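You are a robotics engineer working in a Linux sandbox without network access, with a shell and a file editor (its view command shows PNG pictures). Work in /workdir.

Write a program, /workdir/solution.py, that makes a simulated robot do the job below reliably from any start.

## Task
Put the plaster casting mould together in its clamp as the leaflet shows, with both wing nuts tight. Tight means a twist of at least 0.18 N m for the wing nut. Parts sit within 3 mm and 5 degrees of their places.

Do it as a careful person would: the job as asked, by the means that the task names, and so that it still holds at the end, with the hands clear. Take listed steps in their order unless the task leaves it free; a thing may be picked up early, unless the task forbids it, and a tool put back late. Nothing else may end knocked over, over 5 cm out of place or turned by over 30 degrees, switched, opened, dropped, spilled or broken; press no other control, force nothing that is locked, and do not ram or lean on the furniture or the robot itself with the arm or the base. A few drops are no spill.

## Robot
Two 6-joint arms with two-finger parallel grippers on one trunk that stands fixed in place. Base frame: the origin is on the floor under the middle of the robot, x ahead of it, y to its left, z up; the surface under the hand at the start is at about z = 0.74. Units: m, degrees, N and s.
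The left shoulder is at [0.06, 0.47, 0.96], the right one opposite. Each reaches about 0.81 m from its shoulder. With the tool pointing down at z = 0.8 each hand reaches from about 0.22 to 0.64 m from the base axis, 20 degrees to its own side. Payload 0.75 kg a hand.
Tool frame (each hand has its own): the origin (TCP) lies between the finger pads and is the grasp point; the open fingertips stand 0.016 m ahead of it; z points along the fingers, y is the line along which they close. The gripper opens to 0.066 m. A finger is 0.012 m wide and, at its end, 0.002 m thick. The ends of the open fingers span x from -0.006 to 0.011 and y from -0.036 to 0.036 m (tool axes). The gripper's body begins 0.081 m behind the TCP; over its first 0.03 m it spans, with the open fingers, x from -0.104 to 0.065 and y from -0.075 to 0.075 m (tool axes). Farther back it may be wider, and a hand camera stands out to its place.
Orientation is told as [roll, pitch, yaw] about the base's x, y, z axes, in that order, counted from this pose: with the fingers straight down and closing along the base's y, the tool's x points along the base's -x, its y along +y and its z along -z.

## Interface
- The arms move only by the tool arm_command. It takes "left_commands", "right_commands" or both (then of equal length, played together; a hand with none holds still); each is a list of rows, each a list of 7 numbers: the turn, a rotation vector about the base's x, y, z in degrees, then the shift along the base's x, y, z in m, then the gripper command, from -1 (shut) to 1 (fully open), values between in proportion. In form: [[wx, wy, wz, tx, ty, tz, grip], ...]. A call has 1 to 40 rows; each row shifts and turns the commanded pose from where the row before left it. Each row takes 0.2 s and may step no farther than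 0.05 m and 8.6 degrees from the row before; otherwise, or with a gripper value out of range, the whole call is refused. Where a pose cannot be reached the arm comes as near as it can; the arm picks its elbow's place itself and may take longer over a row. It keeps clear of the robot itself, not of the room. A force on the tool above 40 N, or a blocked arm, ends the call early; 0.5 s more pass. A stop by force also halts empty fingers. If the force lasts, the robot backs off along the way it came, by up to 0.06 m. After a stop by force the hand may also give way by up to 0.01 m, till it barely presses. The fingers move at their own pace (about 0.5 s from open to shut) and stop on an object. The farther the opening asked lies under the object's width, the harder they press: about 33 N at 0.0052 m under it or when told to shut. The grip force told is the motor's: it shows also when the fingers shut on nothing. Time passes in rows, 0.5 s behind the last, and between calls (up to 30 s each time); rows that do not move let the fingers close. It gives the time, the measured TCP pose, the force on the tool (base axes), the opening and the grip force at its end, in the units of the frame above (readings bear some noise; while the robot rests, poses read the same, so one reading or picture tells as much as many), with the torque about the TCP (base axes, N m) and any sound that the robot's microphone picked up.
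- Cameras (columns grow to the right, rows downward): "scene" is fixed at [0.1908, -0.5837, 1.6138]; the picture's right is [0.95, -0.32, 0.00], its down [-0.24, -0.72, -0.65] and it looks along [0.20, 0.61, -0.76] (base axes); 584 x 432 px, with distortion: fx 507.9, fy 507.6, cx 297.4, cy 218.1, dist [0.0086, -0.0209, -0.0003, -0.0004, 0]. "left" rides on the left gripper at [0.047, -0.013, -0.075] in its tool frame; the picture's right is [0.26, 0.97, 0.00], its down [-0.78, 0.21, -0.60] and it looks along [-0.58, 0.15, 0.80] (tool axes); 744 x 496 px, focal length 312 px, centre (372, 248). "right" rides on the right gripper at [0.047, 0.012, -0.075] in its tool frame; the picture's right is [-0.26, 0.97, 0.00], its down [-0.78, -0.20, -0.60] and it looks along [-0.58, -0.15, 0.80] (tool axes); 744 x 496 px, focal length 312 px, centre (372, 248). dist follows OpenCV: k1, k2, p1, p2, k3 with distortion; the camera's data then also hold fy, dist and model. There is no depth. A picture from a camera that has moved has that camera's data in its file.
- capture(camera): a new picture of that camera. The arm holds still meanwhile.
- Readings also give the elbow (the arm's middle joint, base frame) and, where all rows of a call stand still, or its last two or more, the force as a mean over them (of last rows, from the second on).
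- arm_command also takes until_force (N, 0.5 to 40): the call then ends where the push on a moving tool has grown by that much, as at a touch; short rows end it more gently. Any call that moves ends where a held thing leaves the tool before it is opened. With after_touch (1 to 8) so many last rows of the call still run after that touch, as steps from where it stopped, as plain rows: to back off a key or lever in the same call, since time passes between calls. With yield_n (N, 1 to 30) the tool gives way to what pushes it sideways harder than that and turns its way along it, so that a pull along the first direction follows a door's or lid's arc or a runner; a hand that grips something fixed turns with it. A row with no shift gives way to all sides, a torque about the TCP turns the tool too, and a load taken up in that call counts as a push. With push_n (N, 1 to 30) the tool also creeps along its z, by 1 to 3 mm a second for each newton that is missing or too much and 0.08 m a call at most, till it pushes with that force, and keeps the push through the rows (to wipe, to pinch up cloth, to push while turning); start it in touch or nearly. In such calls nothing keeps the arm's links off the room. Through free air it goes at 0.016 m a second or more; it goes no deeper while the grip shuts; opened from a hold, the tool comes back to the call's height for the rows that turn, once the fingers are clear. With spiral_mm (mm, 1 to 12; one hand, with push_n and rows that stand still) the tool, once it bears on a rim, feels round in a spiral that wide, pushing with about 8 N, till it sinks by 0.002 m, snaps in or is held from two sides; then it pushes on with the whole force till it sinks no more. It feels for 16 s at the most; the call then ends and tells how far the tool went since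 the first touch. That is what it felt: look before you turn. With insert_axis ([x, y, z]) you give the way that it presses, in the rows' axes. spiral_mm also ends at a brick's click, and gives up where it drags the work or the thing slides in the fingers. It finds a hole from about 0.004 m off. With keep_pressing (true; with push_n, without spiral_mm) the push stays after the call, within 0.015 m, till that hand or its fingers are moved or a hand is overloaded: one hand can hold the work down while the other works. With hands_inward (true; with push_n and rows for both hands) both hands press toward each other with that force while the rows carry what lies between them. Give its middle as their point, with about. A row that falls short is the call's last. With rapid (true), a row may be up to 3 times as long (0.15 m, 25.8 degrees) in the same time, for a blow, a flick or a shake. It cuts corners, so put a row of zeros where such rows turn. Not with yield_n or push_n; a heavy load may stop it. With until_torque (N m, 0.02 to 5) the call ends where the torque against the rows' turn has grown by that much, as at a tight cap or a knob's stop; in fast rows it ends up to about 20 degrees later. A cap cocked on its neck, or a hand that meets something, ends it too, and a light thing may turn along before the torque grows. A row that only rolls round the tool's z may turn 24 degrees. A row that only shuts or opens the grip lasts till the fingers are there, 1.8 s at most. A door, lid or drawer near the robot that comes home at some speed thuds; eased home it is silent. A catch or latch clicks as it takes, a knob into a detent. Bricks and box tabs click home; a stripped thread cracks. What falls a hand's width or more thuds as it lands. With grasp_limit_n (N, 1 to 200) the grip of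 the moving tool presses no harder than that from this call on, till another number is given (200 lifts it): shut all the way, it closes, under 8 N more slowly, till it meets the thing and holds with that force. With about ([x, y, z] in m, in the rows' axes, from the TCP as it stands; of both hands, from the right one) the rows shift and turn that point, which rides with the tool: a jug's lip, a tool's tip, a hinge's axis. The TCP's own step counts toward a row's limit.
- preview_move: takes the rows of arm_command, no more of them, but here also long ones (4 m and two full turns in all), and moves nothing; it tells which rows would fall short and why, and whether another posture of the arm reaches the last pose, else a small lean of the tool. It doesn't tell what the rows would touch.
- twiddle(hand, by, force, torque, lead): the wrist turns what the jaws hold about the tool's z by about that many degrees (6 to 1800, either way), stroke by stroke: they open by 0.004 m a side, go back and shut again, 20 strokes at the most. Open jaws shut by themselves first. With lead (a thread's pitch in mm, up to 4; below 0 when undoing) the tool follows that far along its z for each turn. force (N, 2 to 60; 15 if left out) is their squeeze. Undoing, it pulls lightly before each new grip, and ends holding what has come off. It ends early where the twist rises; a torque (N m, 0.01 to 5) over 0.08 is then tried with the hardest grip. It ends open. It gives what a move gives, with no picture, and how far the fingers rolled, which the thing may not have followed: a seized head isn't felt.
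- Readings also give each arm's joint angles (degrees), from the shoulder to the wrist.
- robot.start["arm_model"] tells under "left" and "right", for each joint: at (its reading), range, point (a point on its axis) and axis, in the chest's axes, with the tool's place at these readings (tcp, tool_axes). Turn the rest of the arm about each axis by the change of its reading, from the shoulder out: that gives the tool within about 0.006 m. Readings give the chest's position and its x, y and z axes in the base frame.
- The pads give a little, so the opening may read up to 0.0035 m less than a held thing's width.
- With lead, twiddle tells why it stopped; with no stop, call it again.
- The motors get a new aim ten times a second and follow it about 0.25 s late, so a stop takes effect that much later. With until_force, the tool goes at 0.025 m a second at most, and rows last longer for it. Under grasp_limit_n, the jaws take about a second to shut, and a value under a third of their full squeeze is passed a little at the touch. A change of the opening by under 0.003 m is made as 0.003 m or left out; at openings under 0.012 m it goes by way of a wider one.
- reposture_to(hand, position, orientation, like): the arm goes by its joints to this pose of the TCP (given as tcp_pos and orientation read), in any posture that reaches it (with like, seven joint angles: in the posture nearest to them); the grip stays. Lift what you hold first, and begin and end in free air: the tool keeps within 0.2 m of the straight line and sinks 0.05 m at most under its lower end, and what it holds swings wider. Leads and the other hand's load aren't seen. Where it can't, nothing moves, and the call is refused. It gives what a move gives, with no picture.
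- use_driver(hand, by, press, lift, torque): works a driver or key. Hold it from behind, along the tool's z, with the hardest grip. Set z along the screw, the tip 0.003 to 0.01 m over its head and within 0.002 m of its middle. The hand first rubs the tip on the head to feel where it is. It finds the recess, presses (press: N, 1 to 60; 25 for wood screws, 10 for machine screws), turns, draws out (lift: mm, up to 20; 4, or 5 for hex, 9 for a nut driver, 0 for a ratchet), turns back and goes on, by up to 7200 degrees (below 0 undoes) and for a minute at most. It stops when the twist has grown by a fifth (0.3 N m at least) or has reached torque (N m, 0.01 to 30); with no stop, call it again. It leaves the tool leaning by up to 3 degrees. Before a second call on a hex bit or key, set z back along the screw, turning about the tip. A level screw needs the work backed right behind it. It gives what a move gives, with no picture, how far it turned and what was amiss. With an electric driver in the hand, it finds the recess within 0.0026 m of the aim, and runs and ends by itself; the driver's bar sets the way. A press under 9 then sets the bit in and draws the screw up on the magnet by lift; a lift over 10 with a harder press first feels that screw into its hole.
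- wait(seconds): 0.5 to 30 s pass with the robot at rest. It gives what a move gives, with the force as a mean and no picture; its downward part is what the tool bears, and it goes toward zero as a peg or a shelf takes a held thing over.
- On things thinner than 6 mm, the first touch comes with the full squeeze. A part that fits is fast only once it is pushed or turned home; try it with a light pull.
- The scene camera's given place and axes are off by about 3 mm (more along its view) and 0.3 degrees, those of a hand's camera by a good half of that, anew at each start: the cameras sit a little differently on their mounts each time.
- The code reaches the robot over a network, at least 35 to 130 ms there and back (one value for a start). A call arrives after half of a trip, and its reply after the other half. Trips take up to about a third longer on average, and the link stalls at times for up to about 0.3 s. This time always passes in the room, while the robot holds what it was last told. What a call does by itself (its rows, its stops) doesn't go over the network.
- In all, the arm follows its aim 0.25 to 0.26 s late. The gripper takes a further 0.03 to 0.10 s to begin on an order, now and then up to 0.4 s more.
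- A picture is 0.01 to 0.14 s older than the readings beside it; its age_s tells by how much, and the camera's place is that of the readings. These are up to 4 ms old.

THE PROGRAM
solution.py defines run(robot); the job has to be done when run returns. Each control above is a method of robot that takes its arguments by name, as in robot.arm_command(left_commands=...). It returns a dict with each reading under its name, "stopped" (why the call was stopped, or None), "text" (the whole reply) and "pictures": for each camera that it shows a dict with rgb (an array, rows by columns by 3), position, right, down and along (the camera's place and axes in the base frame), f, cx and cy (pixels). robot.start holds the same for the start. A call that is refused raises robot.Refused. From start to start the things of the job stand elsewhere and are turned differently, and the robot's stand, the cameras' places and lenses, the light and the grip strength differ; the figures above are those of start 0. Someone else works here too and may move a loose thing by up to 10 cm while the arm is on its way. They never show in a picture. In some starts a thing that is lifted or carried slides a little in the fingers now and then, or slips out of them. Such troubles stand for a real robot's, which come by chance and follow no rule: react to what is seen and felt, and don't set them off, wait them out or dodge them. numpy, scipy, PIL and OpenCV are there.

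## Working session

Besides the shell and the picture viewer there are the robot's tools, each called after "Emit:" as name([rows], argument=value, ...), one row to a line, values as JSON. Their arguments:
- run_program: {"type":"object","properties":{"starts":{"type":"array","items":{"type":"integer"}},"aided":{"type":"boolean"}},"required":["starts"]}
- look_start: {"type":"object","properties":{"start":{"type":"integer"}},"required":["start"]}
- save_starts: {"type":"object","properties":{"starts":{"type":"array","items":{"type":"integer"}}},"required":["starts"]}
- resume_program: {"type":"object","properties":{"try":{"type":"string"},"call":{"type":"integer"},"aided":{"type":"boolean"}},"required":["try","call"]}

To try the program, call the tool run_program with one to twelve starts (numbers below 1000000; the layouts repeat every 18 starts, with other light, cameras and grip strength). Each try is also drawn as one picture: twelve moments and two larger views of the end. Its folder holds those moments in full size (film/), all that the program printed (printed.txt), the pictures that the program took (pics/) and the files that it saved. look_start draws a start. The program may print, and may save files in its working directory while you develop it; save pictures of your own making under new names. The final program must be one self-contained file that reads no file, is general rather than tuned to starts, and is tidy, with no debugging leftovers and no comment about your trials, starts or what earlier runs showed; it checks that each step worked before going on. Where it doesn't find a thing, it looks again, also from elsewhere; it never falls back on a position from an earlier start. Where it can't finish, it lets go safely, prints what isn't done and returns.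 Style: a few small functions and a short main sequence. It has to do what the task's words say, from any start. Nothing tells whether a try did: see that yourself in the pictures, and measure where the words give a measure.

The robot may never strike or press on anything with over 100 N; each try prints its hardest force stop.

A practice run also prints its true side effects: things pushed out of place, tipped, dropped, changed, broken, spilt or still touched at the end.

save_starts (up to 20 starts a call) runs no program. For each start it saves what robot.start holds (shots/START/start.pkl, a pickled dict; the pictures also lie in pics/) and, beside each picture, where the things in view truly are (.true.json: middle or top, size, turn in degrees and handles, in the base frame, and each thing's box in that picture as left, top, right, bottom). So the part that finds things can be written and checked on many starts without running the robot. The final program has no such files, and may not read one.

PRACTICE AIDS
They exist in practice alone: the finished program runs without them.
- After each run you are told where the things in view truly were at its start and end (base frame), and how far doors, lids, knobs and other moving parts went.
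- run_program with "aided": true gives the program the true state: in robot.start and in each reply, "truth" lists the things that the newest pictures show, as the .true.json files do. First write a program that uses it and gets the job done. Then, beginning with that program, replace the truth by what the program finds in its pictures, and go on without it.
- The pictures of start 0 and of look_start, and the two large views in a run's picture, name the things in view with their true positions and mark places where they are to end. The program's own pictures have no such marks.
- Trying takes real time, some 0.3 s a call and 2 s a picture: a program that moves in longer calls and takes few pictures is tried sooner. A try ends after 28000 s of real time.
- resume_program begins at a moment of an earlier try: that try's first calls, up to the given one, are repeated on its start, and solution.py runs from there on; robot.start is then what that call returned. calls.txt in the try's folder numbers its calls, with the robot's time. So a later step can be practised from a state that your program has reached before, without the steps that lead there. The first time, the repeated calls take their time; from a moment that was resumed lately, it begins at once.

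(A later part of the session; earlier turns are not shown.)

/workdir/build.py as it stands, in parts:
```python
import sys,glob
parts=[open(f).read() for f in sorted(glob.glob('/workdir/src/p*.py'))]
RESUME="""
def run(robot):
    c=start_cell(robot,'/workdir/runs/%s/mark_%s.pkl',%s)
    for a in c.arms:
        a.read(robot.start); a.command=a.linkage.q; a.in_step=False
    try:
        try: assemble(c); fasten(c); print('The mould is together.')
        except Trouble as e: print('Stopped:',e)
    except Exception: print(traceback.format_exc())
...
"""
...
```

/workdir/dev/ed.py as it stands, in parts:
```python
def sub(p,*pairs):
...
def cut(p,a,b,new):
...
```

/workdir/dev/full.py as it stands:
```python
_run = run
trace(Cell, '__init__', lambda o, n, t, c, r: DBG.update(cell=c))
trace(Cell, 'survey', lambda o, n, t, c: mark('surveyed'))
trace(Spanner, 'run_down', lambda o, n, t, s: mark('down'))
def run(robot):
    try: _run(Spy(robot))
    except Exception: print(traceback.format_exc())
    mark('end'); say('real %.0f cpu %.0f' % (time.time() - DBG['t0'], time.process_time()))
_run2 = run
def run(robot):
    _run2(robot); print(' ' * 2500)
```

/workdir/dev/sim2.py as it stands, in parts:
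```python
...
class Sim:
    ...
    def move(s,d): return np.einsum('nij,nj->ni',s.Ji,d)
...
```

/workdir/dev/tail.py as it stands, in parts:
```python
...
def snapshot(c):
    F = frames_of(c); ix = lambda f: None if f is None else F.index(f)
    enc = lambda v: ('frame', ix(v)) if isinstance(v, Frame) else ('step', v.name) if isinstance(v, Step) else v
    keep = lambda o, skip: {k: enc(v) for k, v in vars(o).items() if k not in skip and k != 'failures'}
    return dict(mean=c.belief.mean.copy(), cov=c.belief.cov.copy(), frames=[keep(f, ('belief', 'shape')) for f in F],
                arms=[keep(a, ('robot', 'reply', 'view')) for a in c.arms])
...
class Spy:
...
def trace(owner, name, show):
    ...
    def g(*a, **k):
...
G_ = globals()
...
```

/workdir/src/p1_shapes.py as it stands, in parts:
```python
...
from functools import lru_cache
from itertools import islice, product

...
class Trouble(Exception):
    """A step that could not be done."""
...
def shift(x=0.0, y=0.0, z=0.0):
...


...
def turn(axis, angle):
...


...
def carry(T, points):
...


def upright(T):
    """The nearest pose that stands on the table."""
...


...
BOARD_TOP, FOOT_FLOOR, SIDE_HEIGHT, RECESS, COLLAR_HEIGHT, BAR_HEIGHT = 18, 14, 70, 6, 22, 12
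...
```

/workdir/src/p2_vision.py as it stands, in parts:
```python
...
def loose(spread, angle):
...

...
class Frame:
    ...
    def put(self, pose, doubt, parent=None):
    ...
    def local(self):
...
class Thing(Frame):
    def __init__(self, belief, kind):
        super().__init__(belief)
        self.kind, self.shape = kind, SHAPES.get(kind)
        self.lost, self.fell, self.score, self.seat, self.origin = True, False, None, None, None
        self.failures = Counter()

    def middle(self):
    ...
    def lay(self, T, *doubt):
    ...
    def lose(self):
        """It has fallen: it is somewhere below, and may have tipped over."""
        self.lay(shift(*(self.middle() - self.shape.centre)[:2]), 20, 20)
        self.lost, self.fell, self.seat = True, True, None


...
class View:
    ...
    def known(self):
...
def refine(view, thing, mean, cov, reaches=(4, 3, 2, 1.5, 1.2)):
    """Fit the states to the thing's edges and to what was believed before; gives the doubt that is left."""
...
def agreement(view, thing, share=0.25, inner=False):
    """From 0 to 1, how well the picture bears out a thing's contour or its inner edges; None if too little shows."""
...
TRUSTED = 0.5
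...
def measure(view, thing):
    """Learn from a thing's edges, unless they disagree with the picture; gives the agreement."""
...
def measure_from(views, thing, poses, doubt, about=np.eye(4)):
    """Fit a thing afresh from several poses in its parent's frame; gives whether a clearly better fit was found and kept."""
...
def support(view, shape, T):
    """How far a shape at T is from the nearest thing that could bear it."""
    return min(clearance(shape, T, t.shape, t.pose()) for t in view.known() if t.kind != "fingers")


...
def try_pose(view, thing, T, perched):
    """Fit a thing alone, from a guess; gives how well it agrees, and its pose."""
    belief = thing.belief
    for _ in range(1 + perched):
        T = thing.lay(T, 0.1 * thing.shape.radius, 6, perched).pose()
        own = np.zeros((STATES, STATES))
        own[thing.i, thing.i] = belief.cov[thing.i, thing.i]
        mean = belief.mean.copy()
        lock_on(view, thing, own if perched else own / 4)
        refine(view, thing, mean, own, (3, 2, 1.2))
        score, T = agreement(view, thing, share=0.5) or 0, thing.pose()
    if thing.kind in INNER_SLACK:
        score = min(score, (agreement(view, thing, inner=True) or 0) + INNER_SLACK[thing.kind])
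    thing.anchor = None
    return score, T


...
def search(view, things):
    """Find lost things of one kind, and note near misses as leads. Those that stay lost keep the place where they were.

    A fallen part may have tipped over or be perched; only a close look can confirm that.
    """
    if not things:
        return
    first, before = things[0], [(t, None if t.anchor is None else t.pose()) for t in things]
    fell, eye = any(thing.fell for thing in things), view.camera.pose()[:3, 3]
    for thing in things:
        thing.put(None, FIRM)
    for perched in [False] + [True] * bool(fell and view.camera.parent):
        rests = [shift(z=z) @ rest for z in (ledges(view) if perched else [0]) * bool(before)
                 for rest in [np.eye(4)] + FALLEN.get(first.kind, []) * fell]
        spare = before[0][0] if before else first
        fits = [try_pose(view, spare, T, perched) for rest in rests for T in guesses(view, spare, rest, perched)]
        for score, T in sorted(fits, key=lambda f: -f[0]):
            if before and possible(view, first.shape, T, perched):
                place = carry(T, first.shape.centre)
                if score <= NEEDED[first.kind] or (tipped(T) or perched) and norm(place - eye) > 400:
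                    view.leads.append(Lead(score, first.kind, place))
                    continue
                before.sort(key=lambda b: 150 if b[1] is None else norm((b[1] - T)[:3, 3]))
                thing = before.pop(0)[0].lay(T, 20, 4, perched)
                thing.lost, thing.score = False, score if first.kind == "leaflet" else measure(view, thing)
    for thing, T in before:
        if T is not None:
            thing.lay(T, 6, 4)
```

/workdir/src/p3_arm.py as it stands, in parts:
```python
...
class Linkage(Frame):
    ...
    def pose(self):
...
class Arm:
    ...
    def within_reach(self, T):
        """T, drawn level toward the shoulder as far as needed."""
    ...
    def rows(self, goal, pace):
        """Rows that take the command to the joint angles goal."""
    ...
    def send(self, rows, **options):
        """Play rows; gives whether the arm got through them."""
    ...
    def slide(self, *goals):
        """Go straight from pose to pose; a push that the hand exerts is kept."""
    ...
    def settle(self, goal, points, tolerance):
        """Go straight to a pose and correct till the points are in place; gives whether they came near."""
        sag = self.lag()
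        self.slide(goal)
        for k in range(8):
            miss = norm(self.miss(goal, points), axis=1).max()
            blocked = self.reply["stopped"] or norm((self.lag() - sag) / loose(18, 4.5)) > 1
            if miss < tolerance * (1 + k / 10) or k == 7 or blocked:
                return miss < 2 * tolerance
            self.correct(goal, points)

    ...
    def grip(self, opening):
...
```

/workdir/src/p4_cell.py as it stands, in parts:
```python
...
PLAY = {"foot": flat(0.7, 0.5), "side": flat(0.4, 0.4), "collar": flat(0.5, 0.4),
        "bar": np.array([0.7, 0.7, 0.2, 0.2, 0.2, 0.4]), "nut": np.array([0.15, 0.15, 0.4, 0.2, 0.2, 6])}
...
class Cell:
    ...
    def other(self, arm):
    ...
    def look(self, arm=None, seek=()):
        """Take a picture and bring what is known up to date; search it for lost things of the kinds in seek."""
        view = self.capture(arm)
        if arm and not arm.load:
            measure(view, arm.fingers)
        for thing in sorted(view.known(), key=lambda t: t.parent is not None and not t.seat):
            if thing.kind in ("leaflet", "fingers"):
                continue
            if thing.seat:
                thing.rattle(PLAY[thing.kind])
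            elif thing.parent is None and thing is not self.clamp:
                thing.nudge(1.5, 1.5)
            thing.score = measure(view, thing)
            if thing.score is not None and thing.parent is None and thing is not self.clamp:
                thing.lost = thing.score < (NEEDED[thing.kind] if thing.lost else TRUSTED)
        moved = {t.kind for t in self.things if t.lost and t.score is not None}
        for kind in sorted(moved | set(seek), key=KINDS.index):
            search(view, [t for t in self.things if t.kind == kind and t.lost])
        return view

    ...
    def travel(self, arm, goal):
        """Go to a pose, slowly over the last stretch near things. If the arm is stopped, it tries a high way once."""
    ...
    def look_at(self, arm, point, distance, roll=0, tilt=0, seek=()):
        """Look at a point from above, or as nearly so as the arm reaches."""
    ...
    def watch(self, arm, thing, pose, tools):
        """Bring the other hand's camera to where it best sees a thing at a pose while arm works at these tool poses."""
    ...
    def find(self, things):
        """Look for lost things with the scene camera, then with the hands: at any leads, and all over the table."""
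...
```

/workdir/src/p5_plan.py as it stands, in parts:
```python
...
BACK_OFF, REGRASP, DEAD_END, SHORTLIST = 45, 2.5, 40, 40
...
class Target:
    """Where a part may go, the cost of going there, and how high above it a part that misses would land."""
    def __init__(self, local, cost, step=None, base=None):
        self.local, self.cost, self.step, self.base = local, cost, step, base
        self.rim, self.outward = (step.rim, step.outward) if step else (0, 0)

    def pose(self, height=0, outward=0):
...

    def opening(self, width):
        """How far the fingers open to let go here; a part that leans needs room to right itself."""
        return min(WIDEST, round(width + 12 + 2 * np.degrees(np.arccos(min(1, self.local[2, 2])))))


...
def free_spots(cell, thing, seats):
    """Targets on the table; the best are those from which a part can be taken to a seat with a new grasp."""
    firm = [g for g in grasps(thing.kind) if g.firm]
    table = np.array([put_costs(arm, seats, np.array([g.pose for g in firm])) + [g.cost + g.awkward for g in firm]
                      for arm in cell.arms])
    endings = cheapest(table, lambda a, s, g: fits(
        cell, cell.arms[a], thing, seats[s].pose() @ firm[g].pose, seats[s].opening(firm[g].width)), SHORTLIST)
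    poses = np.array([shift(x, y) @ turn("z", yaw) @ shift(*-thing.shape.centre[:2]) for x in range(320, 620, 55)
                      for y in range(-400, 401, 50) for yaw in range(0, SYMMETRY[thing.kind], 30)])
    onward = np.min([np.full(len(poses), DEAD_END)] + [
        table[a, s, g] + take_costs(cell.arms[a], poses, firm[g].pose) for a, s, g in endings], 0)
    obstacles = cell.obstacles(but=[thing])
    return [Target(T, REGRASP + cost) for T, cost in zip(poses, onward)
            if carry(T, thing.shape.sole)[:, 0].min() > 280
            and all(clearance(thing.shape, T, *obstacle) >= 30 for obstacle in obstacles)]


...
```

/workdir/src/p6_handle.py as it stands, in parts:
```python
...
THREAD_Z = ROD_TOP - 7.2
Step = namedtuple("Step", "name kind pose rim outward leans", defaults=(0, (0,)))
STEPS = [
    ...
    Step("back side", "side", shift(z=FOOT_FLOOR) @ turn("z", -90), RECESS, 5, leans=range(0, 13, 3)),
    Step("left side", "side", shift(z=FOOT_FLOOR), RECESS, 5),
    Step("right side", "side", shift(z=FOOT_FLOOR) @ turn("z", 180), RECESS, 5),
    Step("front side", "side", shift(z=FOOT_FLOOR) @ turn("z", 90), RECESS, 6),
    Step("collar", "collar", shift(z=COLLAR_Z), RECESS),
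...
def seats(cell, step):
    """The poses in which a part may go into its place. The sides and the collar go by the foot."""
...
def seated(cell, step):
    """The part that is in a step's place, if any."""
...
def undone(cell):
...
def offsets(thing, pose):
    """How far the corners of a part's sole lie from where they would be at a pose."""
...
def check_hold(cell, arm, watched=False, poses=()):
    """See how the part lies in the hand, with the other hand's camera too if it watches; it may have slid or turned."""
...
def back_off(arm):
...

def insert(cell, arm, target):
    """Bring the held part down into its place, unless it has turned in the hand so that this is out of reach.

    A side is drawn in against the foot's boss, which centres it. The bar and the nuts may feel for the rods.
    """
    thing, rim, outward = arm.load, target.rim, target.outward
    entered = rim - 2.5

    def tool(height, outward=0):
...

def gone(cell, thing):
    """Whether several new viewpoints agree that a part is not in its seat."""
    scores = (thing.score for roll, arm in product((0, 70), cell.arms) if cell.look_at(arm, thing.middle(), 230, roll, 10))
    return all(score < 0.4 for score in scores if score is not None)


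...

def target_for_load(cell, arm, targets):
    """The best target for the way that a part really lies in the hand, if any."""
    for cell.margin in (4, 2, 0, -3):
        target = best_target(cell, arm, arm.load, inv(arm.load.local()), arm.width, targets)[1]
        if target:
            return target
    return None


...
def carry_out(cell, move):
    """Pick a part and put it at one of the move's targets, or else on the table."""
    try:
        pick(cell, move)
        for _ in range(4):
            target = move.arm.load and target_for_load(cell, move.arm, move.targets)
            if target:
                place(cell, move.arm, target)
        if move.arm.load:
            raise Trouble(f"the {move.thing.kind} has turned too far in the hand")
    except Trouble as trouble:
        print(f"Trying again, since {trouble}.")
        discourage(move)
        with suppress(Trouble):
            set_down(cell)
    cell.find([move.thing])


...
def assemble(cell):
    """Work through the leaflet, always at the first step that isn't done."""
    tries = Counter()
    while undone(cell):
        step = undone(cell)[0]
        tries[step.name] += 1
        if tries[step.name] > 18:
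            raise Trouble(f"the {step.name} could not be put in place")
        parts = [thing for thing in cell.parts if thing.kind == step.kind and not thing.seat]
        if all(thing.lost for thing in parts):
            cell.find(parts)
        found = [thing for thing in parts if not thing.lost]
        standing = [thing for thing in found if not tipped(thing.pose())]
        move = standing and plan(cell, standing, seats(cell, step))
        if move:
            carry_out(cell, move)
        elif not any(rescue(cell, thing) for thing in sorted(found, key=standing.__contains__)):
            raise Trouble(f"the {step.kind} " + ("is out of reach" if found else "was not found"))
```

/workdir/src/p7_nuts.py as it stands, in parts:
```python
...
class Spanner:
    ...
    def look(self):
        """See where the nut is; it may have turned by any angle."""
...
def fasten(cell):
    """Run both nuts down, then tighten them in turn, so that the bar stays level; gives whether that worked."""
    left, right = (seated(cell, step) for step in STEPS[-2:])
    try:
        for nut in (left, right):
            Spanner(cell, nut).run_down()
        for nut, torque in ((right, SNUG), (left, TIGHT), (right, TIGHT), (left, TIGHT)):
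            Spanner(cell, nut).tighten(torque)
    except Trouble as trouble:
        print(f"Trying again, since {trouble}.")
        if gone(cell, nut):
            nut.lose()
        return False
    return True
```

View /tmp/a.png

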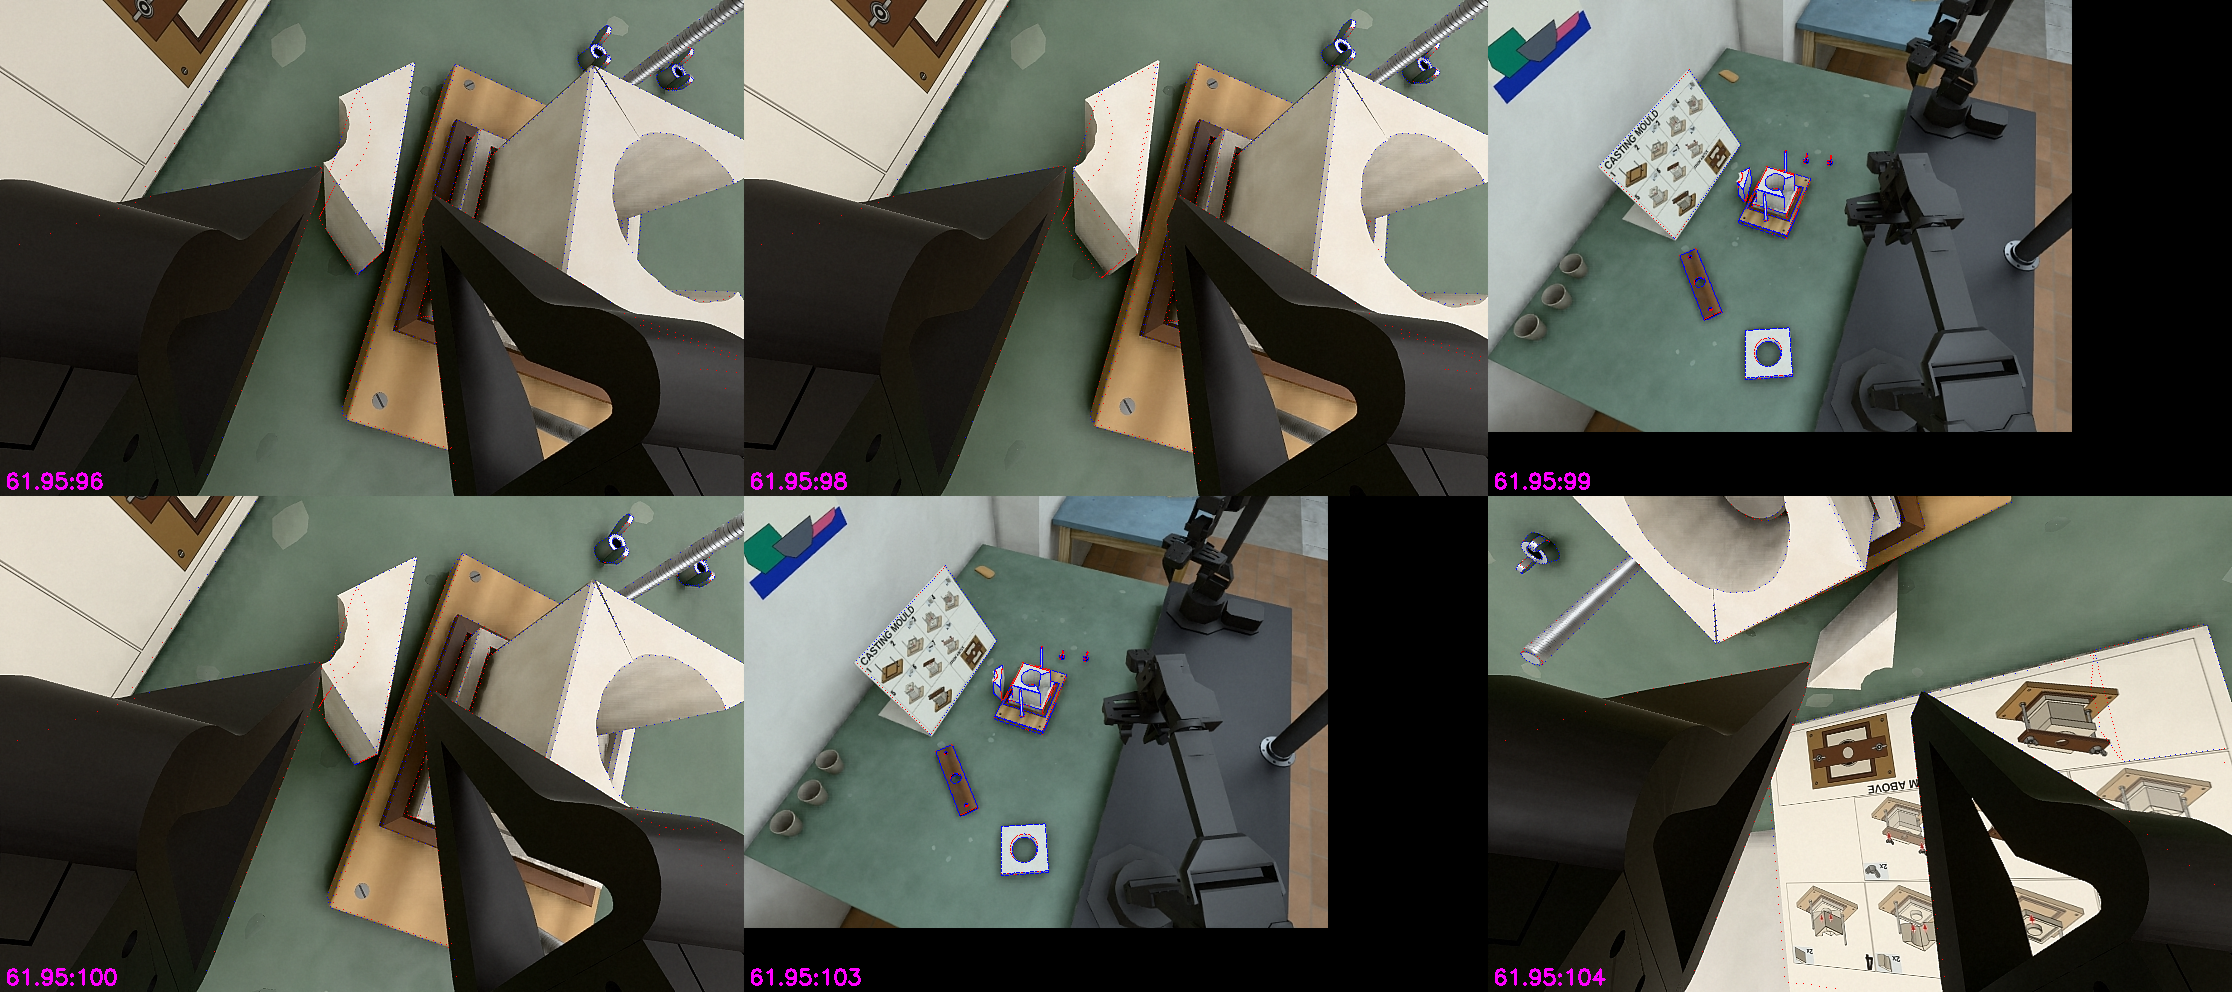

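```bash
cd /workdir/dev; cat /tmp/o1.txt; (timeout 500 python /tmp/q.py 61.99:28 61.99:23 > /tmp/o1.txt & timeout 500 python /tmp/q.py 61.99:1 61.99:2 61.95:1 61.95:2 61.93:1 > /tmp/o2.txt; wait); cat /tmp/o1.txt /tmp/o2.txt
```

```text
61.99:28 left 46s
    side 0.76 1.323 51 True [565.0, -184.0, 82.0] tip err 55
61.99:23 right 58s
    side 0.9 0.006 199 True [536.0, -186.0, 38.0] tip err 5
    side 0.78 0.016 73 True [530.0, -187.0, 49.0] tip err 10
61.99:1 None 21s
    side 0.97 0.015 305 False [386.0, -337.0, 35.0] up err 10
    side 0.97 0.014 155 False [410.0, -400.0, 35.0] up err 10
    side 0.78 0.022 206 False [574.0, -183.0, 35.0] up err 10
    clamp 0.75 0.002 1030 False [474.0, -106.0, 72.0] up err 383
    leaflet 0.68 0.001 0 False [715.0, -126.0, 128.0] up err 999
    collar 0.63 0.011 0 False [359.0, 208.0, 11.0] up err 10
61.99:2 left 7s
    side 0.91 0.002 203 False [346.0, -145.0, 35.0] up err 8
    nut 0.79 0.222 45 False [587.0, -354.0, 10.0] up err 9
61.95:1 None 20s
    side 0.99 0.033 294 False [477.0, -401.0, 35.0] up err 6
    side 0.98 0.03 347 False [560.0, -321.0, 35.0] up err 5
    side 0.98 0.022 292 False [620.0, -89.0, 35.0] up err 4
    collar 0.9 0.006 356 False [337.0, 448.0, 11.0] up err 5
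    bar 0.87 0.003 368 False [583.0, 338.0, 6.0] up err 5
    side 0.84 0.022 286 False [323.0, -13.0, 35.0] up err 5
    leaflet 0.82 0.001 522 False [779.0, 26.0, 128.0] up err 999
    clamp 0.81 0.002 1070 False [486.0, 12.0, 72.0] up err 342
61.99:28 left 46s
    side 0.76 1.323 51 True [565.0, -184.0, 82.0] tip err 55
61.99:23 right 59s
    side 0.9 0.006 199 True [536.0, -186.0, 38.0] tip err 5
    side 0.78 0.016 73 True [530.0, -187.0, 49.0] tip err 10
61.99:1 None 22s
    side 0.97 0.015 305 False [386.0, -337.0, 35.0] up err 10
    side 0.97 0.014 155 False [410.0, -400.0, 35.0] up err 10
    side 0.78 0.022 206 False [574.0, -183.0, 35.0] up err 10
    clamp 0.75 0.002 1030 False [474.0, -106.0, 72.0] up err 383
    leaflet 0.68 0.001 0 False [715.0, -126.0, 128.0] up err 999
    collar 0.63 0.011 0 False [359.0, 208.0, 11.0] up err 10
61.99:2 left 8s
    side 0.91 0.002 203 False [346.0, -145.0, 35.0] up err 8
    nut 0.79 0.222 45 False [587.0, -354.0, 10.0] up err 9
61.95:1 None 22s
    side 0.99 0.033 294 False [477.0, -401.0, 35.0] up err 6
    side 0.98 0.03 347 False [560.0, -321.0, 35.0] up err 5
    side 0.98 0.022 292 False [620.0, -89.0, 35.0] up err 4
    collar 0.9 0.006 356 False [337.0, 448.0, 11.0] up err 5
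    bar 0.87 0.003 368 False [583.0, 338.0, 6.0] up err 5
    side 0.84 0.022 286 False [323.0, -13.0, 35.0] up err 5
    leaflet 0.82 0.001 522 False [779.0, 26.0, 128.0] up err 999
    clamp 0.81 0.002 1070 False [486.0, 12.0, 72.0] up err 342
61.95:2 left 4s
61.93:1 None 20s
    side 0.99 0.021 311 False [390.0, -315.0, 35.0] up err 5
    side 0.97 0.014 234 False [679.0, -223.0, 35.0] up err 4
    side 0.96 0.009 309 False [497.0, -309.0, 35.0] up err 4
    side 0.96 0.021 339 False [379.0, -17.0, 35.0] up err 4
    collar 0.89 0.013 297 False [543.0, 308.0, 11.0] up err 5
    bar 0.88 0.005 281 False [665.0, 221.0, 6.0] up err 6
    leaflet 0.79 0.001 366 False [863.0, -73.0, 128.0] up err 999
    foot 0.79 0.011 478 False [498.0, 153.0, 14.0] up err 4
    clamp 0.77 0.002 1092 False [537.0, -39.0, 72.0] up err 303
    nut 0.77 0.095 84 False [606.0, -490.0, 10.0] up err 4
```

```bash
cd /workdir/dev; cp -r ../src ../old/src_061; cat > /tmp/e.py <<'E'
import sys; sys.path.insert(0,'/workdir/dev')
from ed import *
sub('src/p1_shapes.py',("from itertools import islice, product","from itertools import chain, islice, product"))
sub('src/p2_vision.py',
("""        self.failures = Counter()
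""","""        self.failures, self.regrasps = Counter(), 0
"""),
("self.lost, self.fell, self.seat = True, True, None","self.lost, self.fell, self.score, self.seat = True, True, None, None"),
("""for t in view.known() if t.kind != "fingers")""","""for t in view.known() if t.kind not in ("fingers", "leaflet"))"""),
("""        refine(view, thing, mean, own, (3, 2, 1.2))
        score, T = agreement(view, thing, share=0.5) or 0, thing.pose()
""","""        left = refine(view, thing, mean, own, (3, 2, 1.2))
        pinned = np.trace(np.linalg.pinv(own[thing.i, thing.i], 1e-8) @ left[thing.i, thing.i]) < 0.7
        score, T = pinned * (agreement(view, thing, share=0.5) or 0), thing.pose()
"""),
('''"""Fit a thing alone, from a guess; gives how well it agrees, and its pose."""''','''"""Fit a thing alone, from a guess; gives how well it agrees, and its pose. Its edges have to pin it down."""'''),
("""                thing.lost, thing.score = False, score if first.kind == "leaflet" else measure(view, thing)
""","""                thing.lost = thing.fell = False
                thing.score = score if first.kind == "leaflet" else measure(view, thing)
"""))
sub('src/p3_arm.py',("loose(18, 4.5)","loose(28, 6)"))
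sub('src/p4_cell.py',("""if thing.kind in ("leaflet", "fingers"):""","""if thing.kind in ("leaflet", "fingers") or thing.fell:"""))
sub('src/p5_plan.py',
("""        self.rim, self.outward = (step.rim, step.outward) if step else (0, 0)
""","""        self.rim, self.outward, self.wall = (step.rim, step.outward, step.wall) if step else (0, 0, 0)
"""),
("""    def opening(self, width):""","""    def entrance(self):
        return self.pose(self.wall + 14, 4 * self.outward) if self.wall else self.above()

    def opening(self, width):"""),
("""[g.cost + g.awkward for g in firm]
                      for arm in cell.arms])""","""[g.cost + g.awkward for g in firm]
                      + thing.failures[arm] for arm in cell.arms])"""),
("Target(T, REGRASP + cost) for","Target(T, REGRASP + thing.regrasps + cost) for"))
sub('src/p6_handle.py',
('"name kind pose rim outward leans", defaults=(0, (0,)))','"name kind pose rim outward wall leans", defaults=(0, 0, (0,)))'),
('shift(z=FOOT_FLOOR), RECESS, 5)','shift(z=FOOT_FLOOR), RECESS, 5, SIDE_HEIGHT)'),
('turn("z", 180), RECESS, 5)','turn("z", 180), RECESS, 5, SIDE_HEIGHT)'),
('turn("z", 90), RECESS, 6)','turn("z", 90), RECESS, 6, SIDE_HEIGHT)'),
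('''def insert(cell, arm, target):''','''def pass_neighbours(cell, arm, target):
    """Lower the held side past the tops of its neighbours, from well outside its place."""
    thing = arm.load
    for _ in range(3):
        check_hold(cell, arm, watched=True)
        high, low = (arm.within_reach(T @ inv(thing.local())) for T in (target.entrance(), target.above()))
        arm.settle(high, carry(thing.local(), thing.shape.sole), 4)
        hovering = arm.command
        arm.slide(low)
        if offsets(thing, target.above())[:, 2].mean() < 20:
            return
        arm.send(arm.rows(hovering, 0.3))
    raise Trouble("the side catches on its neighbour")


def insert(cell, arm, target):'''))
cut('src/p6_handle.py','def gone(','def target_for_load','''def take_as_seated(thing, target):
    thing.put(target.local if thing.kind == "nut" else target.step.pose, PLAY[thing.kind], target.base)
    thing.seat, thing.lost, thing.fell = target.step, False, False


def confirm(cell, thing, views=()):
    """Look from new viewpoints till it is clear that a part is in its seat. Close by, it counts as loose; else as lost."""
    seat, nut = thing.anchor, thing.kind == "nut"
    nearby = [shift(z=z) @ seat @ turn("z", yaw) for z in (0, 3, 6) for yaw in range(0, 1 + 165 * nut, 15)]
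    corners = thing.shape.sole * (not nut)
    further = ([cell.look_at(arm, thing.middle(), 230, roll, 10)] for roll, arm in product((0, 70), cell.arms))
    for views in chain([views], further):
        views = [view for view in views if view and agreement(view, thing) is not None]
        if not views:
            continue
        if min(agreement(view, thing) for view in views) >= 0.7:
            return
        measure_from(views, thing, nearby, loose(2.5, 3))
        moved = norm(carry(thing.local(), corners) - carry(seat, corners), axis=1).max() > 3.5 + 2.5 * nut
        if moved and thing.score >= TRUSTED and min(agreement(view, thing) or 0 for view in views) > 0.4:
            thing.put(thing.pose(), loose(1, 1)).seat = None
            return
        thing.put(seat, PLAY[thing.kind], thing.parent)
        if not moved and thing.score >= TRUSTED:
            return
    thing.lose()


def check_seat(cell, arm, thing):
    """See with both cameras that a part has stayed in its seat and has knocked no side out."""
    def unseen(part):
        return max((score for score in (agreement(view, part) for view in views) if score is not None), default=1) < 0.3

    views = [cell.look(eye) for eye in (arm, cell.other(arm))]
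    doubtful = [part for part in cell.parts if part.seat and part is not thing and part.kind == thing.kind == "side" and unseen(part)]
    confirm(cell, thing, views)
    for part in doubtful:
        confirm(cell, part)


def recover(cell, things):
    """Find those of the parts that are lost. One that fell right above the next free place may have dropped into it."""
    for thing in things:
        if thing.fell and thing.kind == undone(cell)[0].kind:
            target = seats(cell, undone(cell)[0])[0]
            if thing.anchor is None or norm(offsets(thing, target.pose())[:, :2].mean(0)) < 50:
                take_as_seated(thing, target)
                confirm(cell, thing)
    cell.find(things)


def place(cell, arm, target):
    """Put the held part down at a target, draw back and see where it is."""
    thing, step = arm.load, target.step
    entrance, above, down = (T @ inv(thing.local()) for T in (target.entrance(), target.above(), target.pose()))
    cell.travel(arm, arm.within_reach(entrance))
    if step:
        cell.watch(arm, thing, target.pose(), [entrance, above, down, down @ shift(z=-BACK_OFF)])
    if target.wall:
        pass_neighbours(cell, arm, target)
    if not insert(cell, arm, target):
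        return
    arm.load = None
    arm.grip(target.opening(arm.width))
    if step:
        take_as_seated(thing, target)
        back_off(arm)
        check_seat(cell, arm, thing)
    else:
        thing.lay(upright(thing.pose()), 2, 2).regrasps += 1
        back_off(arm)
        cell.look(arm)


''')
sub('src/p6_handle.py',
("    cell.find([move.thing])\n","    recover(cell, [thing for thing in cell.parts if thing is move.thing or thing.fell and thing.anchor is not None])\n"),
("""        if all(thing.lost for thing in parts):
            cell.find(parts)
""","""        if all(thing.lost for thing in parts):
            recover(cell, parts)
            if seated(cell, step):
                continue
"""))
sub('src/p7_nuts.py',("""        if gone(cell, nut):
            nut.lose()
""","""        confirm(cell, nut)
"""))
E
python /tmp/e.py; grep -n "gone\|check_seat" *.py ../src/*.py | head; sed -i "s/k != 'failures'/k != 'failures'/" tail.py; cat >> tail.py <<'E'
trace(G_, 'confirm', lambda o, n, t, c, th, views=(): (n or not th.seat) and 'TEXT confirm %s %d calls -> %s' % (th.kind, n, th.seat.name if th.seat else 'lost' if th.lost else 'loose'))
E
cat drop.py; timeout 550 python t7.py 7 1 15
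```

```text
../src/p6_handle.py:198:def check_seat(cell, arm, thing):
../src/p6_handle.py:237:        check_seat(cell, arm, thing)
# dev harness: lets go of a carried part at a random moment
DROP=dict(rs=None,armed=None,left=dict(side=3),p=0.7,upto='collar')
_travel=Cell.travel
def travel_drop(self,arm,goal):
    if DROP['rs'] is None: DROP['rs']=np.random.default_rng(int(abs(self.clamp.pose()[0,3] if self.clamp.anchor is not None else self.arms[0].linkage.q[0])*1000))
    k=arm.load and arm.load.kind
    if k and DROP['left'].get(k,0)>0 and DROP['rs'].random()<DROP['p']: DROP['left'][k]-=1; DROP['armed']=DROP['rs'].uniform(*DROP.get('span',(0,.7))); DROP['goal']=goal; DROP['from']=arm.tool.pose()
    try: return _travel(self,arm,goal)
    finally: DROP['armed']=None
Cell.travel=travel_drop
_send=Arm.send
def send_drop(self,rows,**o):
    if DROP['armed'] is not None and self.load and rows:
        p=self.tool.pose()[:3,3]+1000*np.cumsum(np.array(rows)[:,3:6],0); g=DROP['goal'][:3,3]; whole=norm((DROP['from'][:3,3]-g)[:2])
        hit=np.flatnonzero(norm((p-g)[:,:2],axis=1)<=(1-DROP['armed'])*whole+4)
        if len(hit):
            k=hit[0]; DROP['armed']=None; say('DROP',self.load.kind,'tool at',p[k].round()); w=min(1,(self.width+14)/33-1)
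            rows=rows[:k]+[r[:6]+[w] for r in rows[k:k+2]]+[[0]*6+[w]]*1+[[0]*6+[-1]]*2
            self.command=self.linkage.q+20
    return _send(self,rows,**o)
Arm.send=send_drop
_undone=undone
def assemble_part(cell):
    global undone
    last=[s.name for s in STEPS].index(DROP['upto']) if DROP['upto'] else 99
    _co=carry_out
    def co(c,m):
        if any(m.targets[0].step is s for s in STEPS[last:]): raise Trouble('HARNESS DONE')
        _co(c,m)
    G_['carry_out']=co
    _assemble(cell); raise Trouble('HARNESS DONE')
_assemble=assemble; assemble=assemble_part
7 [585.  92.] f l 2 t25 | s* r 12 t5 | s l 9 t30/l-5 L9 | s* r 4 t0 | s l 1 t20 | s l 4 t40 | s* r 4 t5 | s l 1 t20 | c l 1 t20 | b* l 13 t40/s-12 | b l 5 t35 | n l 1 t15 | n l 6 t40 30s
1 [580.  50.] f l 3 t35 | s l 13 t30/l-5 L12 | s* r 4 t5 | s l 1 t25 | s* r 11 t0 | s l 9 t40/l5 | s* r 6 t20 | s l 3 t25/l5 | c l 2 t30 | b l 8 t40 | n l 1 t20 | n r 3 t35 19s
15 [535. 100.] EARLY side l 11 t55/s10 | f l 1 t10 | s l 3 t30 | s* r 3 t5 | s l 0 t5 | s* r 4 t5 | s l 1 t25 | s* r 3 t5 | s l 1 t15 | c l 0 t5 | b l 1 t20 | n l 4 t35/l-5 | n r 3 t35 11s
```

```bash
cd /workdir; python build.py full.py
```

```text
1984 lines
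```

Emit:
run_program(starts=[100,101,102,103,104,105,106,107,108,109], aided=true)

```text
start 100: the program ran to its end; ended at 1656 s after 953 calls; force stops 1, the hardest at 40 N; side effects: none; picture: runs/062_start100/film.png
truly, at the start (base frame, m): mould foot middle [0.395, 0.312, 0.754], turned 6.0 degrees; mould side middle [0.518, -0.118, 0.775], turned 153.0 degrees; mould side middle [0.319, -0.031, 0.775], turned -29.0 degrees; mould side middle [0.625, 0.009, 0.775], turned 161.0 degrees; mould side middle [0.547, -0.284, 0.775], turned 32.0 degrees; pouring collar middle [0.409, 0.492, 0.751], turned 150.0 degrees; clamp bar middle [0.619, 0.442, 0.746], turned 97.0 degrees; wing nut middle [0.473, -0.222, 0.75], turned 94.0 degrees; wing nut middle [0.59, 0.094, 0.75], turned 59.0 degrees
truly, at the end (base frame, m): mould foot middle [0.485, 0.1, 0.772], turned 0.0 degrees; mould side middle [0.485, 0.069, 0.807], turned 0.0 degrees; mould side middle [0.455, 0.1, 0.807], turned -90.0 degrees; mould side middle [0.485, 0.13, 0.807], turned -180.0 degrees; pouring collar middle [0.485, 0.099, 0.847], turned 0.0 degrees; clamp bar middle [0.485, 0.099, 0.864], turned 90.0 degrees; wing nut middle [0.485, 0.185, 0.88], turned 83.0 degrees; wing nut middle [0.485, 0.015, 0.88], turned -129.0 degrees

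start 101: the program ran to its end; ended at 1357 s after 742 calls; force stops 0; side effects: none; picture: runs/062_start101/film.png
truly, at the start (base frame, m): mould foot middle [0.326, 0.183, 0.754], turned -106.0 degrees; mould side middle [0.631, 0.004, 0.775], turned -96.0 degrees; mould side middle [0.583, -0.142, 0.775], turned -143.0 degrees; mould side middle [0.445, -0.204, 0.775], turned -74.0 degrees; mould side middle [0.594, -0.379, 0.775], turned 8.0 degrees; pouring collar middle [0.439, 0.437, 0.751], turned -12.0 degrees; clamp bar middle [0.608, 0.222, 0.746], turned -82.0 degrees; wing nut middle [0.467, -0.328, 0.75], turned 1.0 degrees; wing nut middle [0.38, -0.196, 0.75], turned 70.0 degrees
truly, at the end (base frame, m): mould foot middle [0.486, 0.0, 0.772], turned 180.0 degrees; mould side middle [0.455, 0.0, 0.807], turned -90.0 degrees; mould side middle [0.486, -0.03, 0.807], turned 0.0 degrees; mould side middle [0.517, 0.0, 0.807], turned 90.0 degrees; mould side middle [0.486, 0.031, 0.807], turned 180.0 degrees; pouring collar middle [0.487, -0.001, 0.847], turned 180.0 degrees; clamp bar middle [0.485, 0.001, 0.864], turned -91.0 degrees; wing nut middle [0.485, 0.085, 0.88], turned 55.0 degrees; wing nut middle [0.485, -0.085, 0.88], turned -10.0 degrees

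start 102: the program ran to its end; ended at 1432 s after 815 calls; force stops 0; side effects: none; picture: runs/062_start102/film.png
truly, at the start (base frame, m): mould foot middle [0.393, 0.135, 0.754], turned -93.0 degrees; mould side middle [0.402, -0.267, 0.775], turned -141.0 degrees; mould side middle [0.329, -0.181, 0.775], turned 179.0 degrees; mould side middle [0.509, -0.277, 0.775], turned -68.0 degrees; mould side middle [0.72, -0.341, 0.775], turned -98.0 degrees; pouring collar middle [0.35, 0.292, 0.751], turned 39.0 degrees; clamp bar middle [0.613, 0.225, 0.746], turned -77.0 degrees; wing nut middle [0.444, -0.403, 0.75], turned 63.0 degrees; wing nut middle [0.42, 0.024, 0.75], turned -5.0 degrees
truly, at the end (base frame, m): mould foot middle [0.536, -0.049, 0.772], turned -180.0 degrees; mould side middle [0.567, -0.05, 0.807], turned 90.0 degrees; mould side middle [0.536, -0.08, 0.807], turned 0.0 degrees; mould side middle [0.536, -0.019, 0.807], turned 180.0 degrees; mould side middle [0.506, -0.049, 0.807], turned -91.0 degrees; pouring collar middle [0.537, -0.05, 0.847], turned 179.0 degrees; clamp bar middle [0.536, -0.049, 0.864], turned -90.0 degrees; wing nut middle [0.535, 0.035, 0.88], turned 60.0 degrees; wing nut middle [0.535, -0.135, 0.88], turned -129.0 degrees

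start 103: the program ran to its end; ended at 1348 s after 855 calls; force stops 1, the hardest at 51 N; side effects: none; picture: runs/062_start103/film.png
truly, at the start (base frame, m): mould foot middle [0.465, 0.308, 0.754], turned 86.0 degrees; mould side middle [0.612, -0.021, 0.775], turned -155.0 degrees; mould side middle [0.333, -0.088, 0.775], turned 129.0 degrees; mould side middle [0.473, -0.051, 0.775], turned -49.0 degrees; mould side middle [0.515, -0.15, 0.775], turned -174.0 degrees; pouring collar middle [0.567, 0.566, 0.751], turned 99.0 degrees; clamp bar middle [0.725, 0.395, 0.746], turned -12.0 degrees; wing nut middle [0.26, -0.132, 0.75], turned -111.0 degrees; wing nut middle [0.625, -0.249, 0.75], turned 164.0 degrees
truly, at the end (base frame, m): mould foot middle [0.486, 0.1, 0.772], turned 90.0 degrees; mould side middle [0.455, 0.099, 0.807], turned -90.0 degrees; mould side middle [0.486, 0.13, 0.807], turned -180.0 degrees; mould side middle [0.486, 0.069, 0.807], turned 0.0 degrees; pouring collar middle [0.486, 0.1, 0.847], turned 0.0 degrees; clamp bar middle [0.484, 0.101, 0.864], turned -90.0 degrees; wing nut middle [0.485, 0.015, 0.881], turned -95.0 degrees; wing nut middle [0.485, 0.185, 0.88], turned -9.0 degrees

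start 104: the program ran to its end; ended at 1355 s after 783 calls; force stops 0; side effects: none; picture: runs/062_start104/film.png
truly, at the start (base frame, m): mould foot middle [0.412, 0.392, 0.754], turned -135.0 degrees; mould side middle [0.496, -0.165, 0.775], turned 57.0 degrees; mould side middle [0.43, -0.301, 0.775], turned -48.0 degrees; mould side middle [0.515, -0.053, 0.775], turned -159.0 degrees; mould side middle [0.655, 0.121, 0.775], turned -115.0 degrees; pouring collar middle [0.43, 0.602, 0.751], turned -14.0 degrees; clamp bar middle [0.654, 0.438, 0.746], turned 151.0 degrees; wing nut middle [0.354, 0.063, 0.75], turned -32.0 degrees; wing nut middle [0.303, 0.22, 0.75], turned -64.0 degrees
truly, at the end (base frame, m): mould foot middle [0.485, 0.149, 0.772], turned -180.0 degrees; mould side middle [0.486, 0.179, 0.807], turned 180.0 degrees; mould side middle [0.486, 0.119, 0.807], turned 0.0 degrees; mould side middle [0.455, 0.149, 0.807], turned -90.0 degrees; pouring collar middle [0.486, 0.149, 0.847], turned 179.0 degrees; clamp bar middle [0.486, 0.149, 0.864], turned 90.0 degrees; wing nut middle [0.485, 0.235, 0.88], turned 47.0 degrees; wing nut middle [0.485, 0.065, 0.88], turned 103.0 degrees

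start 105: the program ran to its end; ended at 1444 s after 847 calls; force stops 0; side effects: none; picture: runs/062_start105/film.png
truly, at the start (base frame, m): mould foot middle [0.329, 0.135, 0.754], turned -117.0 degrees; mould side middle [0.383, -0.308, 0.775], turned -115.0 degrees; mould side middle [0.492, -0.408, 0.775], turned -9.0 degrees; mould side middle [0.643, 0.017, 0.775], turned -74.0 degrees; mould side middle [0.487, -0.266, 0.775], turned 84.0 degrees; pouring collar middle [0.619, 0.528, 0.751], turned 133.0 degrees; clamp bar middle [0.612, 0.296, 0.746], turned -95.0 degrees; wing nut middle [0.516, -0.153, 0.75], turned 37.0 degrees; wing nut middle [0.308, -0.185, 0.75], turned 40.0 degrees
truly, at the end (base frame, m): mould foot middle [0.535, 0.05, 0.772], turned 180.0 degrees; mould side middle [0.535, 0.019, 0.807], turned 0.0 degrees; mould side middle [0.506, 0.05, 0.807], turned -91.0 degrees; mould side middle [0.566, 0.049, 0.807], turned 90.0 degrees; mould side middle [0.536, 0.08, 0.807], turned 179.0 degrees; pouring collar middle [0.537, 0.049, 0.847], turned 179.0 degrees; clamp bar middle [0.536, 0.051, 0.864], turned -90.0 degrees; wing nut middle [0.535, 0.135, 0.88], turned 60.0 degrees; wing nut middle [0.535, -0.035, 0.88], turned -40.0 degrees

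start 106: the program ran to its end; ended at 1314 s after 763 calls; force stops 0; side effects: none; picture: runs/062_start106/film.png
truly, at the start (base frame, m): mould foot middle [0.343, 0.307, 0.754], turned 65.0 degrees; mould side middle [0.304, -0.208, 0.775], turned 132.0 degrees; mould side middle [0.311, 0.04, 0.775], turned 118.0 degrees; mould side middle [0.727, -0.149, 0.775], turned -172.0 degrees; mould side middle [0.477, -0.181, 0.775], turned 112.0 degrees; pouring collar middle [0.381, 0.533, 0.751], turned 33.0 degrees; clamp bar middle [0.559, 0.402, 0.746], turned 118.0 degrees; wing nut middle [0.469, -0.021, 0.75], turned -30.0 degrees; wing nut middle [0.609, -0.045, 0.75], turned -173.0 degrees
truly, at the end (base frame, m): mould foot middle [0.486, 0.15, 0.772], turned 90.0 degrees; mould side middle [0.486, 0.12, 0.807], turned 0.0 degrees; mould side middle [0.517, 0.15, 0.807], turned 90.0 degrees; mould side middle [0.456, 0.15, 0.807], turned -90.0 degrees; mould side middle [0.486, 0.18, 0.807], turned 180.0 degrees; pouring collar middle [0.487, 0.149, 0.847], turned -90.0 degrees; clamp bar middle [0.486, 0.15, 0.864], turned 90.0 degrees; wing nut middle [0.485, 0.235, 0.88], turned 60.0 degrees; wing nut middle [0.485, 0.065, 0.88], turned 7.0 degrees

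start 107: the program ran to its end; ended at 1339 s after 778 calls; force stops 0; side effects: none; picture: runs/062_start107/film.png
truly, at the start (base frame, m): mould foot middle [0.351, 0.178, 0.754], turned -90.0 degrees; mould side middle [0.366, -0.011, 0.775], turned 88.0 degrees; mould side middle [0.398, -0.245, 0.775], turned -180.0 degrees; mould side middle [0.657, -0.306, 0.775], turned -50.0 degrees; mould side middle [0.57, -0.222, 0.775], turned 104.0 degrees; pouring collar middle [0.421, 0.401, 0.751], turned -77.0 degrees; clamp bar middle [0.649, 0.328, 0.746], turned 102.0 degrees; wing nut middle [0.486, -0.156, 0.75], turned 117.0 degrees; wing nut middle [0.312, -0.142, 0.75], turned 11.0 degrees
truly, at the end (base frame, m): mould foot middle [0.536, 0.05, 0.772], turned 180.0 degrees; mould side middle [0.536, 0.019, 0.807], turned 0.0 degrees; mould side middle [0.506, 0.049, 0.807], turned -90.0 degrees; mould side middle [0.537, 0.079, 0.807], turned -180.0 degrees; pouring collar middle [0.537, 0.048, 0.847], turned -180.0 degrees; clamp bar middle [0.535, 0.049, 0.864], turned 90.0 degrees; wing nut middle [0.535, -0.035, 0.88], turned -29.0 degrees; wing nut middle [0.535, 0.135, 0.88], turned 48.0 degrees

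start 108: the program ran to its end; ended at 1444 s after 785 calls; force stops 0; side effects: none; picture: runs/062_start108/film.png
truly, at the start (base frame, m): mould foot middle [0.335, 0.266, 0.754], turned 130.0 degrees; mould side middle [0.44, -0.287, 0.775], turned 176.0 degrees; mould side middle [0.316, -0.048, 0.775], turned -31.0 degrees; mould side middle [0.613, 0.074, 0.775], turned 25.0 degrees; mould side middle [0.619, -0.157, 0.775], turned -78.0 degrees; pouring collar middle [0.369, 0.451, 0.751], turned 80.0 degrees; clamp bar middle [0.518, 0.3, 0.746], turned 78.0 degrees; wing nut middle [0.555, -0.334, 0.75], turned -33.0 degrees; wing nut middle [0.357, -0.148, 0.75], turned 101.0 degrees
truly, at the end (base frame, m): mould foot middle [0.485, 0.0, 0.772], turned 0.0 degrees; mould side middle [0.485, 0.031, 0.807], turned -180.0 degrees; mould side middle [0.486, -0.029, 0.807], turned 0.0 degrees; mould side middle [0.455, 0.001, 0.807], turned -89.0 degrees; pouring collar middle [0.486, 0.0, 0.847], turned -90.0 degrees; clamp bar middle [0.485, 0.0, 0.864], turned 90.0 degrees; wing nut middle [0.485, -0.085, 0.88], turned 122.0 degrees; wing nut middle [0.485, 0.085, 0.881], turned 4.0 degrees

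start 109: the program ran to its end; ended at 1451 s after 857 calls; force stops 0; side effects: none; picture: runs/062_start109/film.png
truly, at the start (base frame, m): mould foot middle [0.481, 0.252, 0.754], turned 154.0 degrees; mould side middle [0.579, -0.138, 0.775], turned -86.0 degrees; mould side middle [0.432, -0.034, 0.775], turned 154.0 degrees; mould side middle [0.567, -0.354, 0.775], turned 164.0 degrees; mould side middle [0.323, -0.118, 0.775], turned -125.0 degrees; pouring collar middle [0.476, 0.444, 0.751], turned 51.0 degrees; clamp bar middle [0.661, 0.426, 0.746], turned 56.0 degrees; wing nut middle [0.597, -0.271, 0.75], turned 16.0 degrees; wing nut middle [0.445, 0.037, 0.75], turned 45.0 degrees
truly, at the end (base frame, m): mould foot middle [0.585, 0.05, 0.772], turned 90.0 degrees; mould side middle [0.554, 0.05, 0.807], turned -90.0 degrees; mould side middle [0.616, 0.05, 0.807], turned 90.0 degrees; mould side middle [0.585, 0.019, 0.807], turned -1.0 degrees; mould side middle [0.585, 0.08, 0.807], turned 180.0 degrees; pouring collar middle [0.585, 0.05, 0.847], turned -90.0 degrees; clamp bar middle [0.585, 0.051, 0.864], turned -89.0 degrees; wing nut middle [0.585, -0.035, 0.881], turned -177.0 degrees; wing nut middle [0.585, 0.135, 0.88], turned -94.0 degrees
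```

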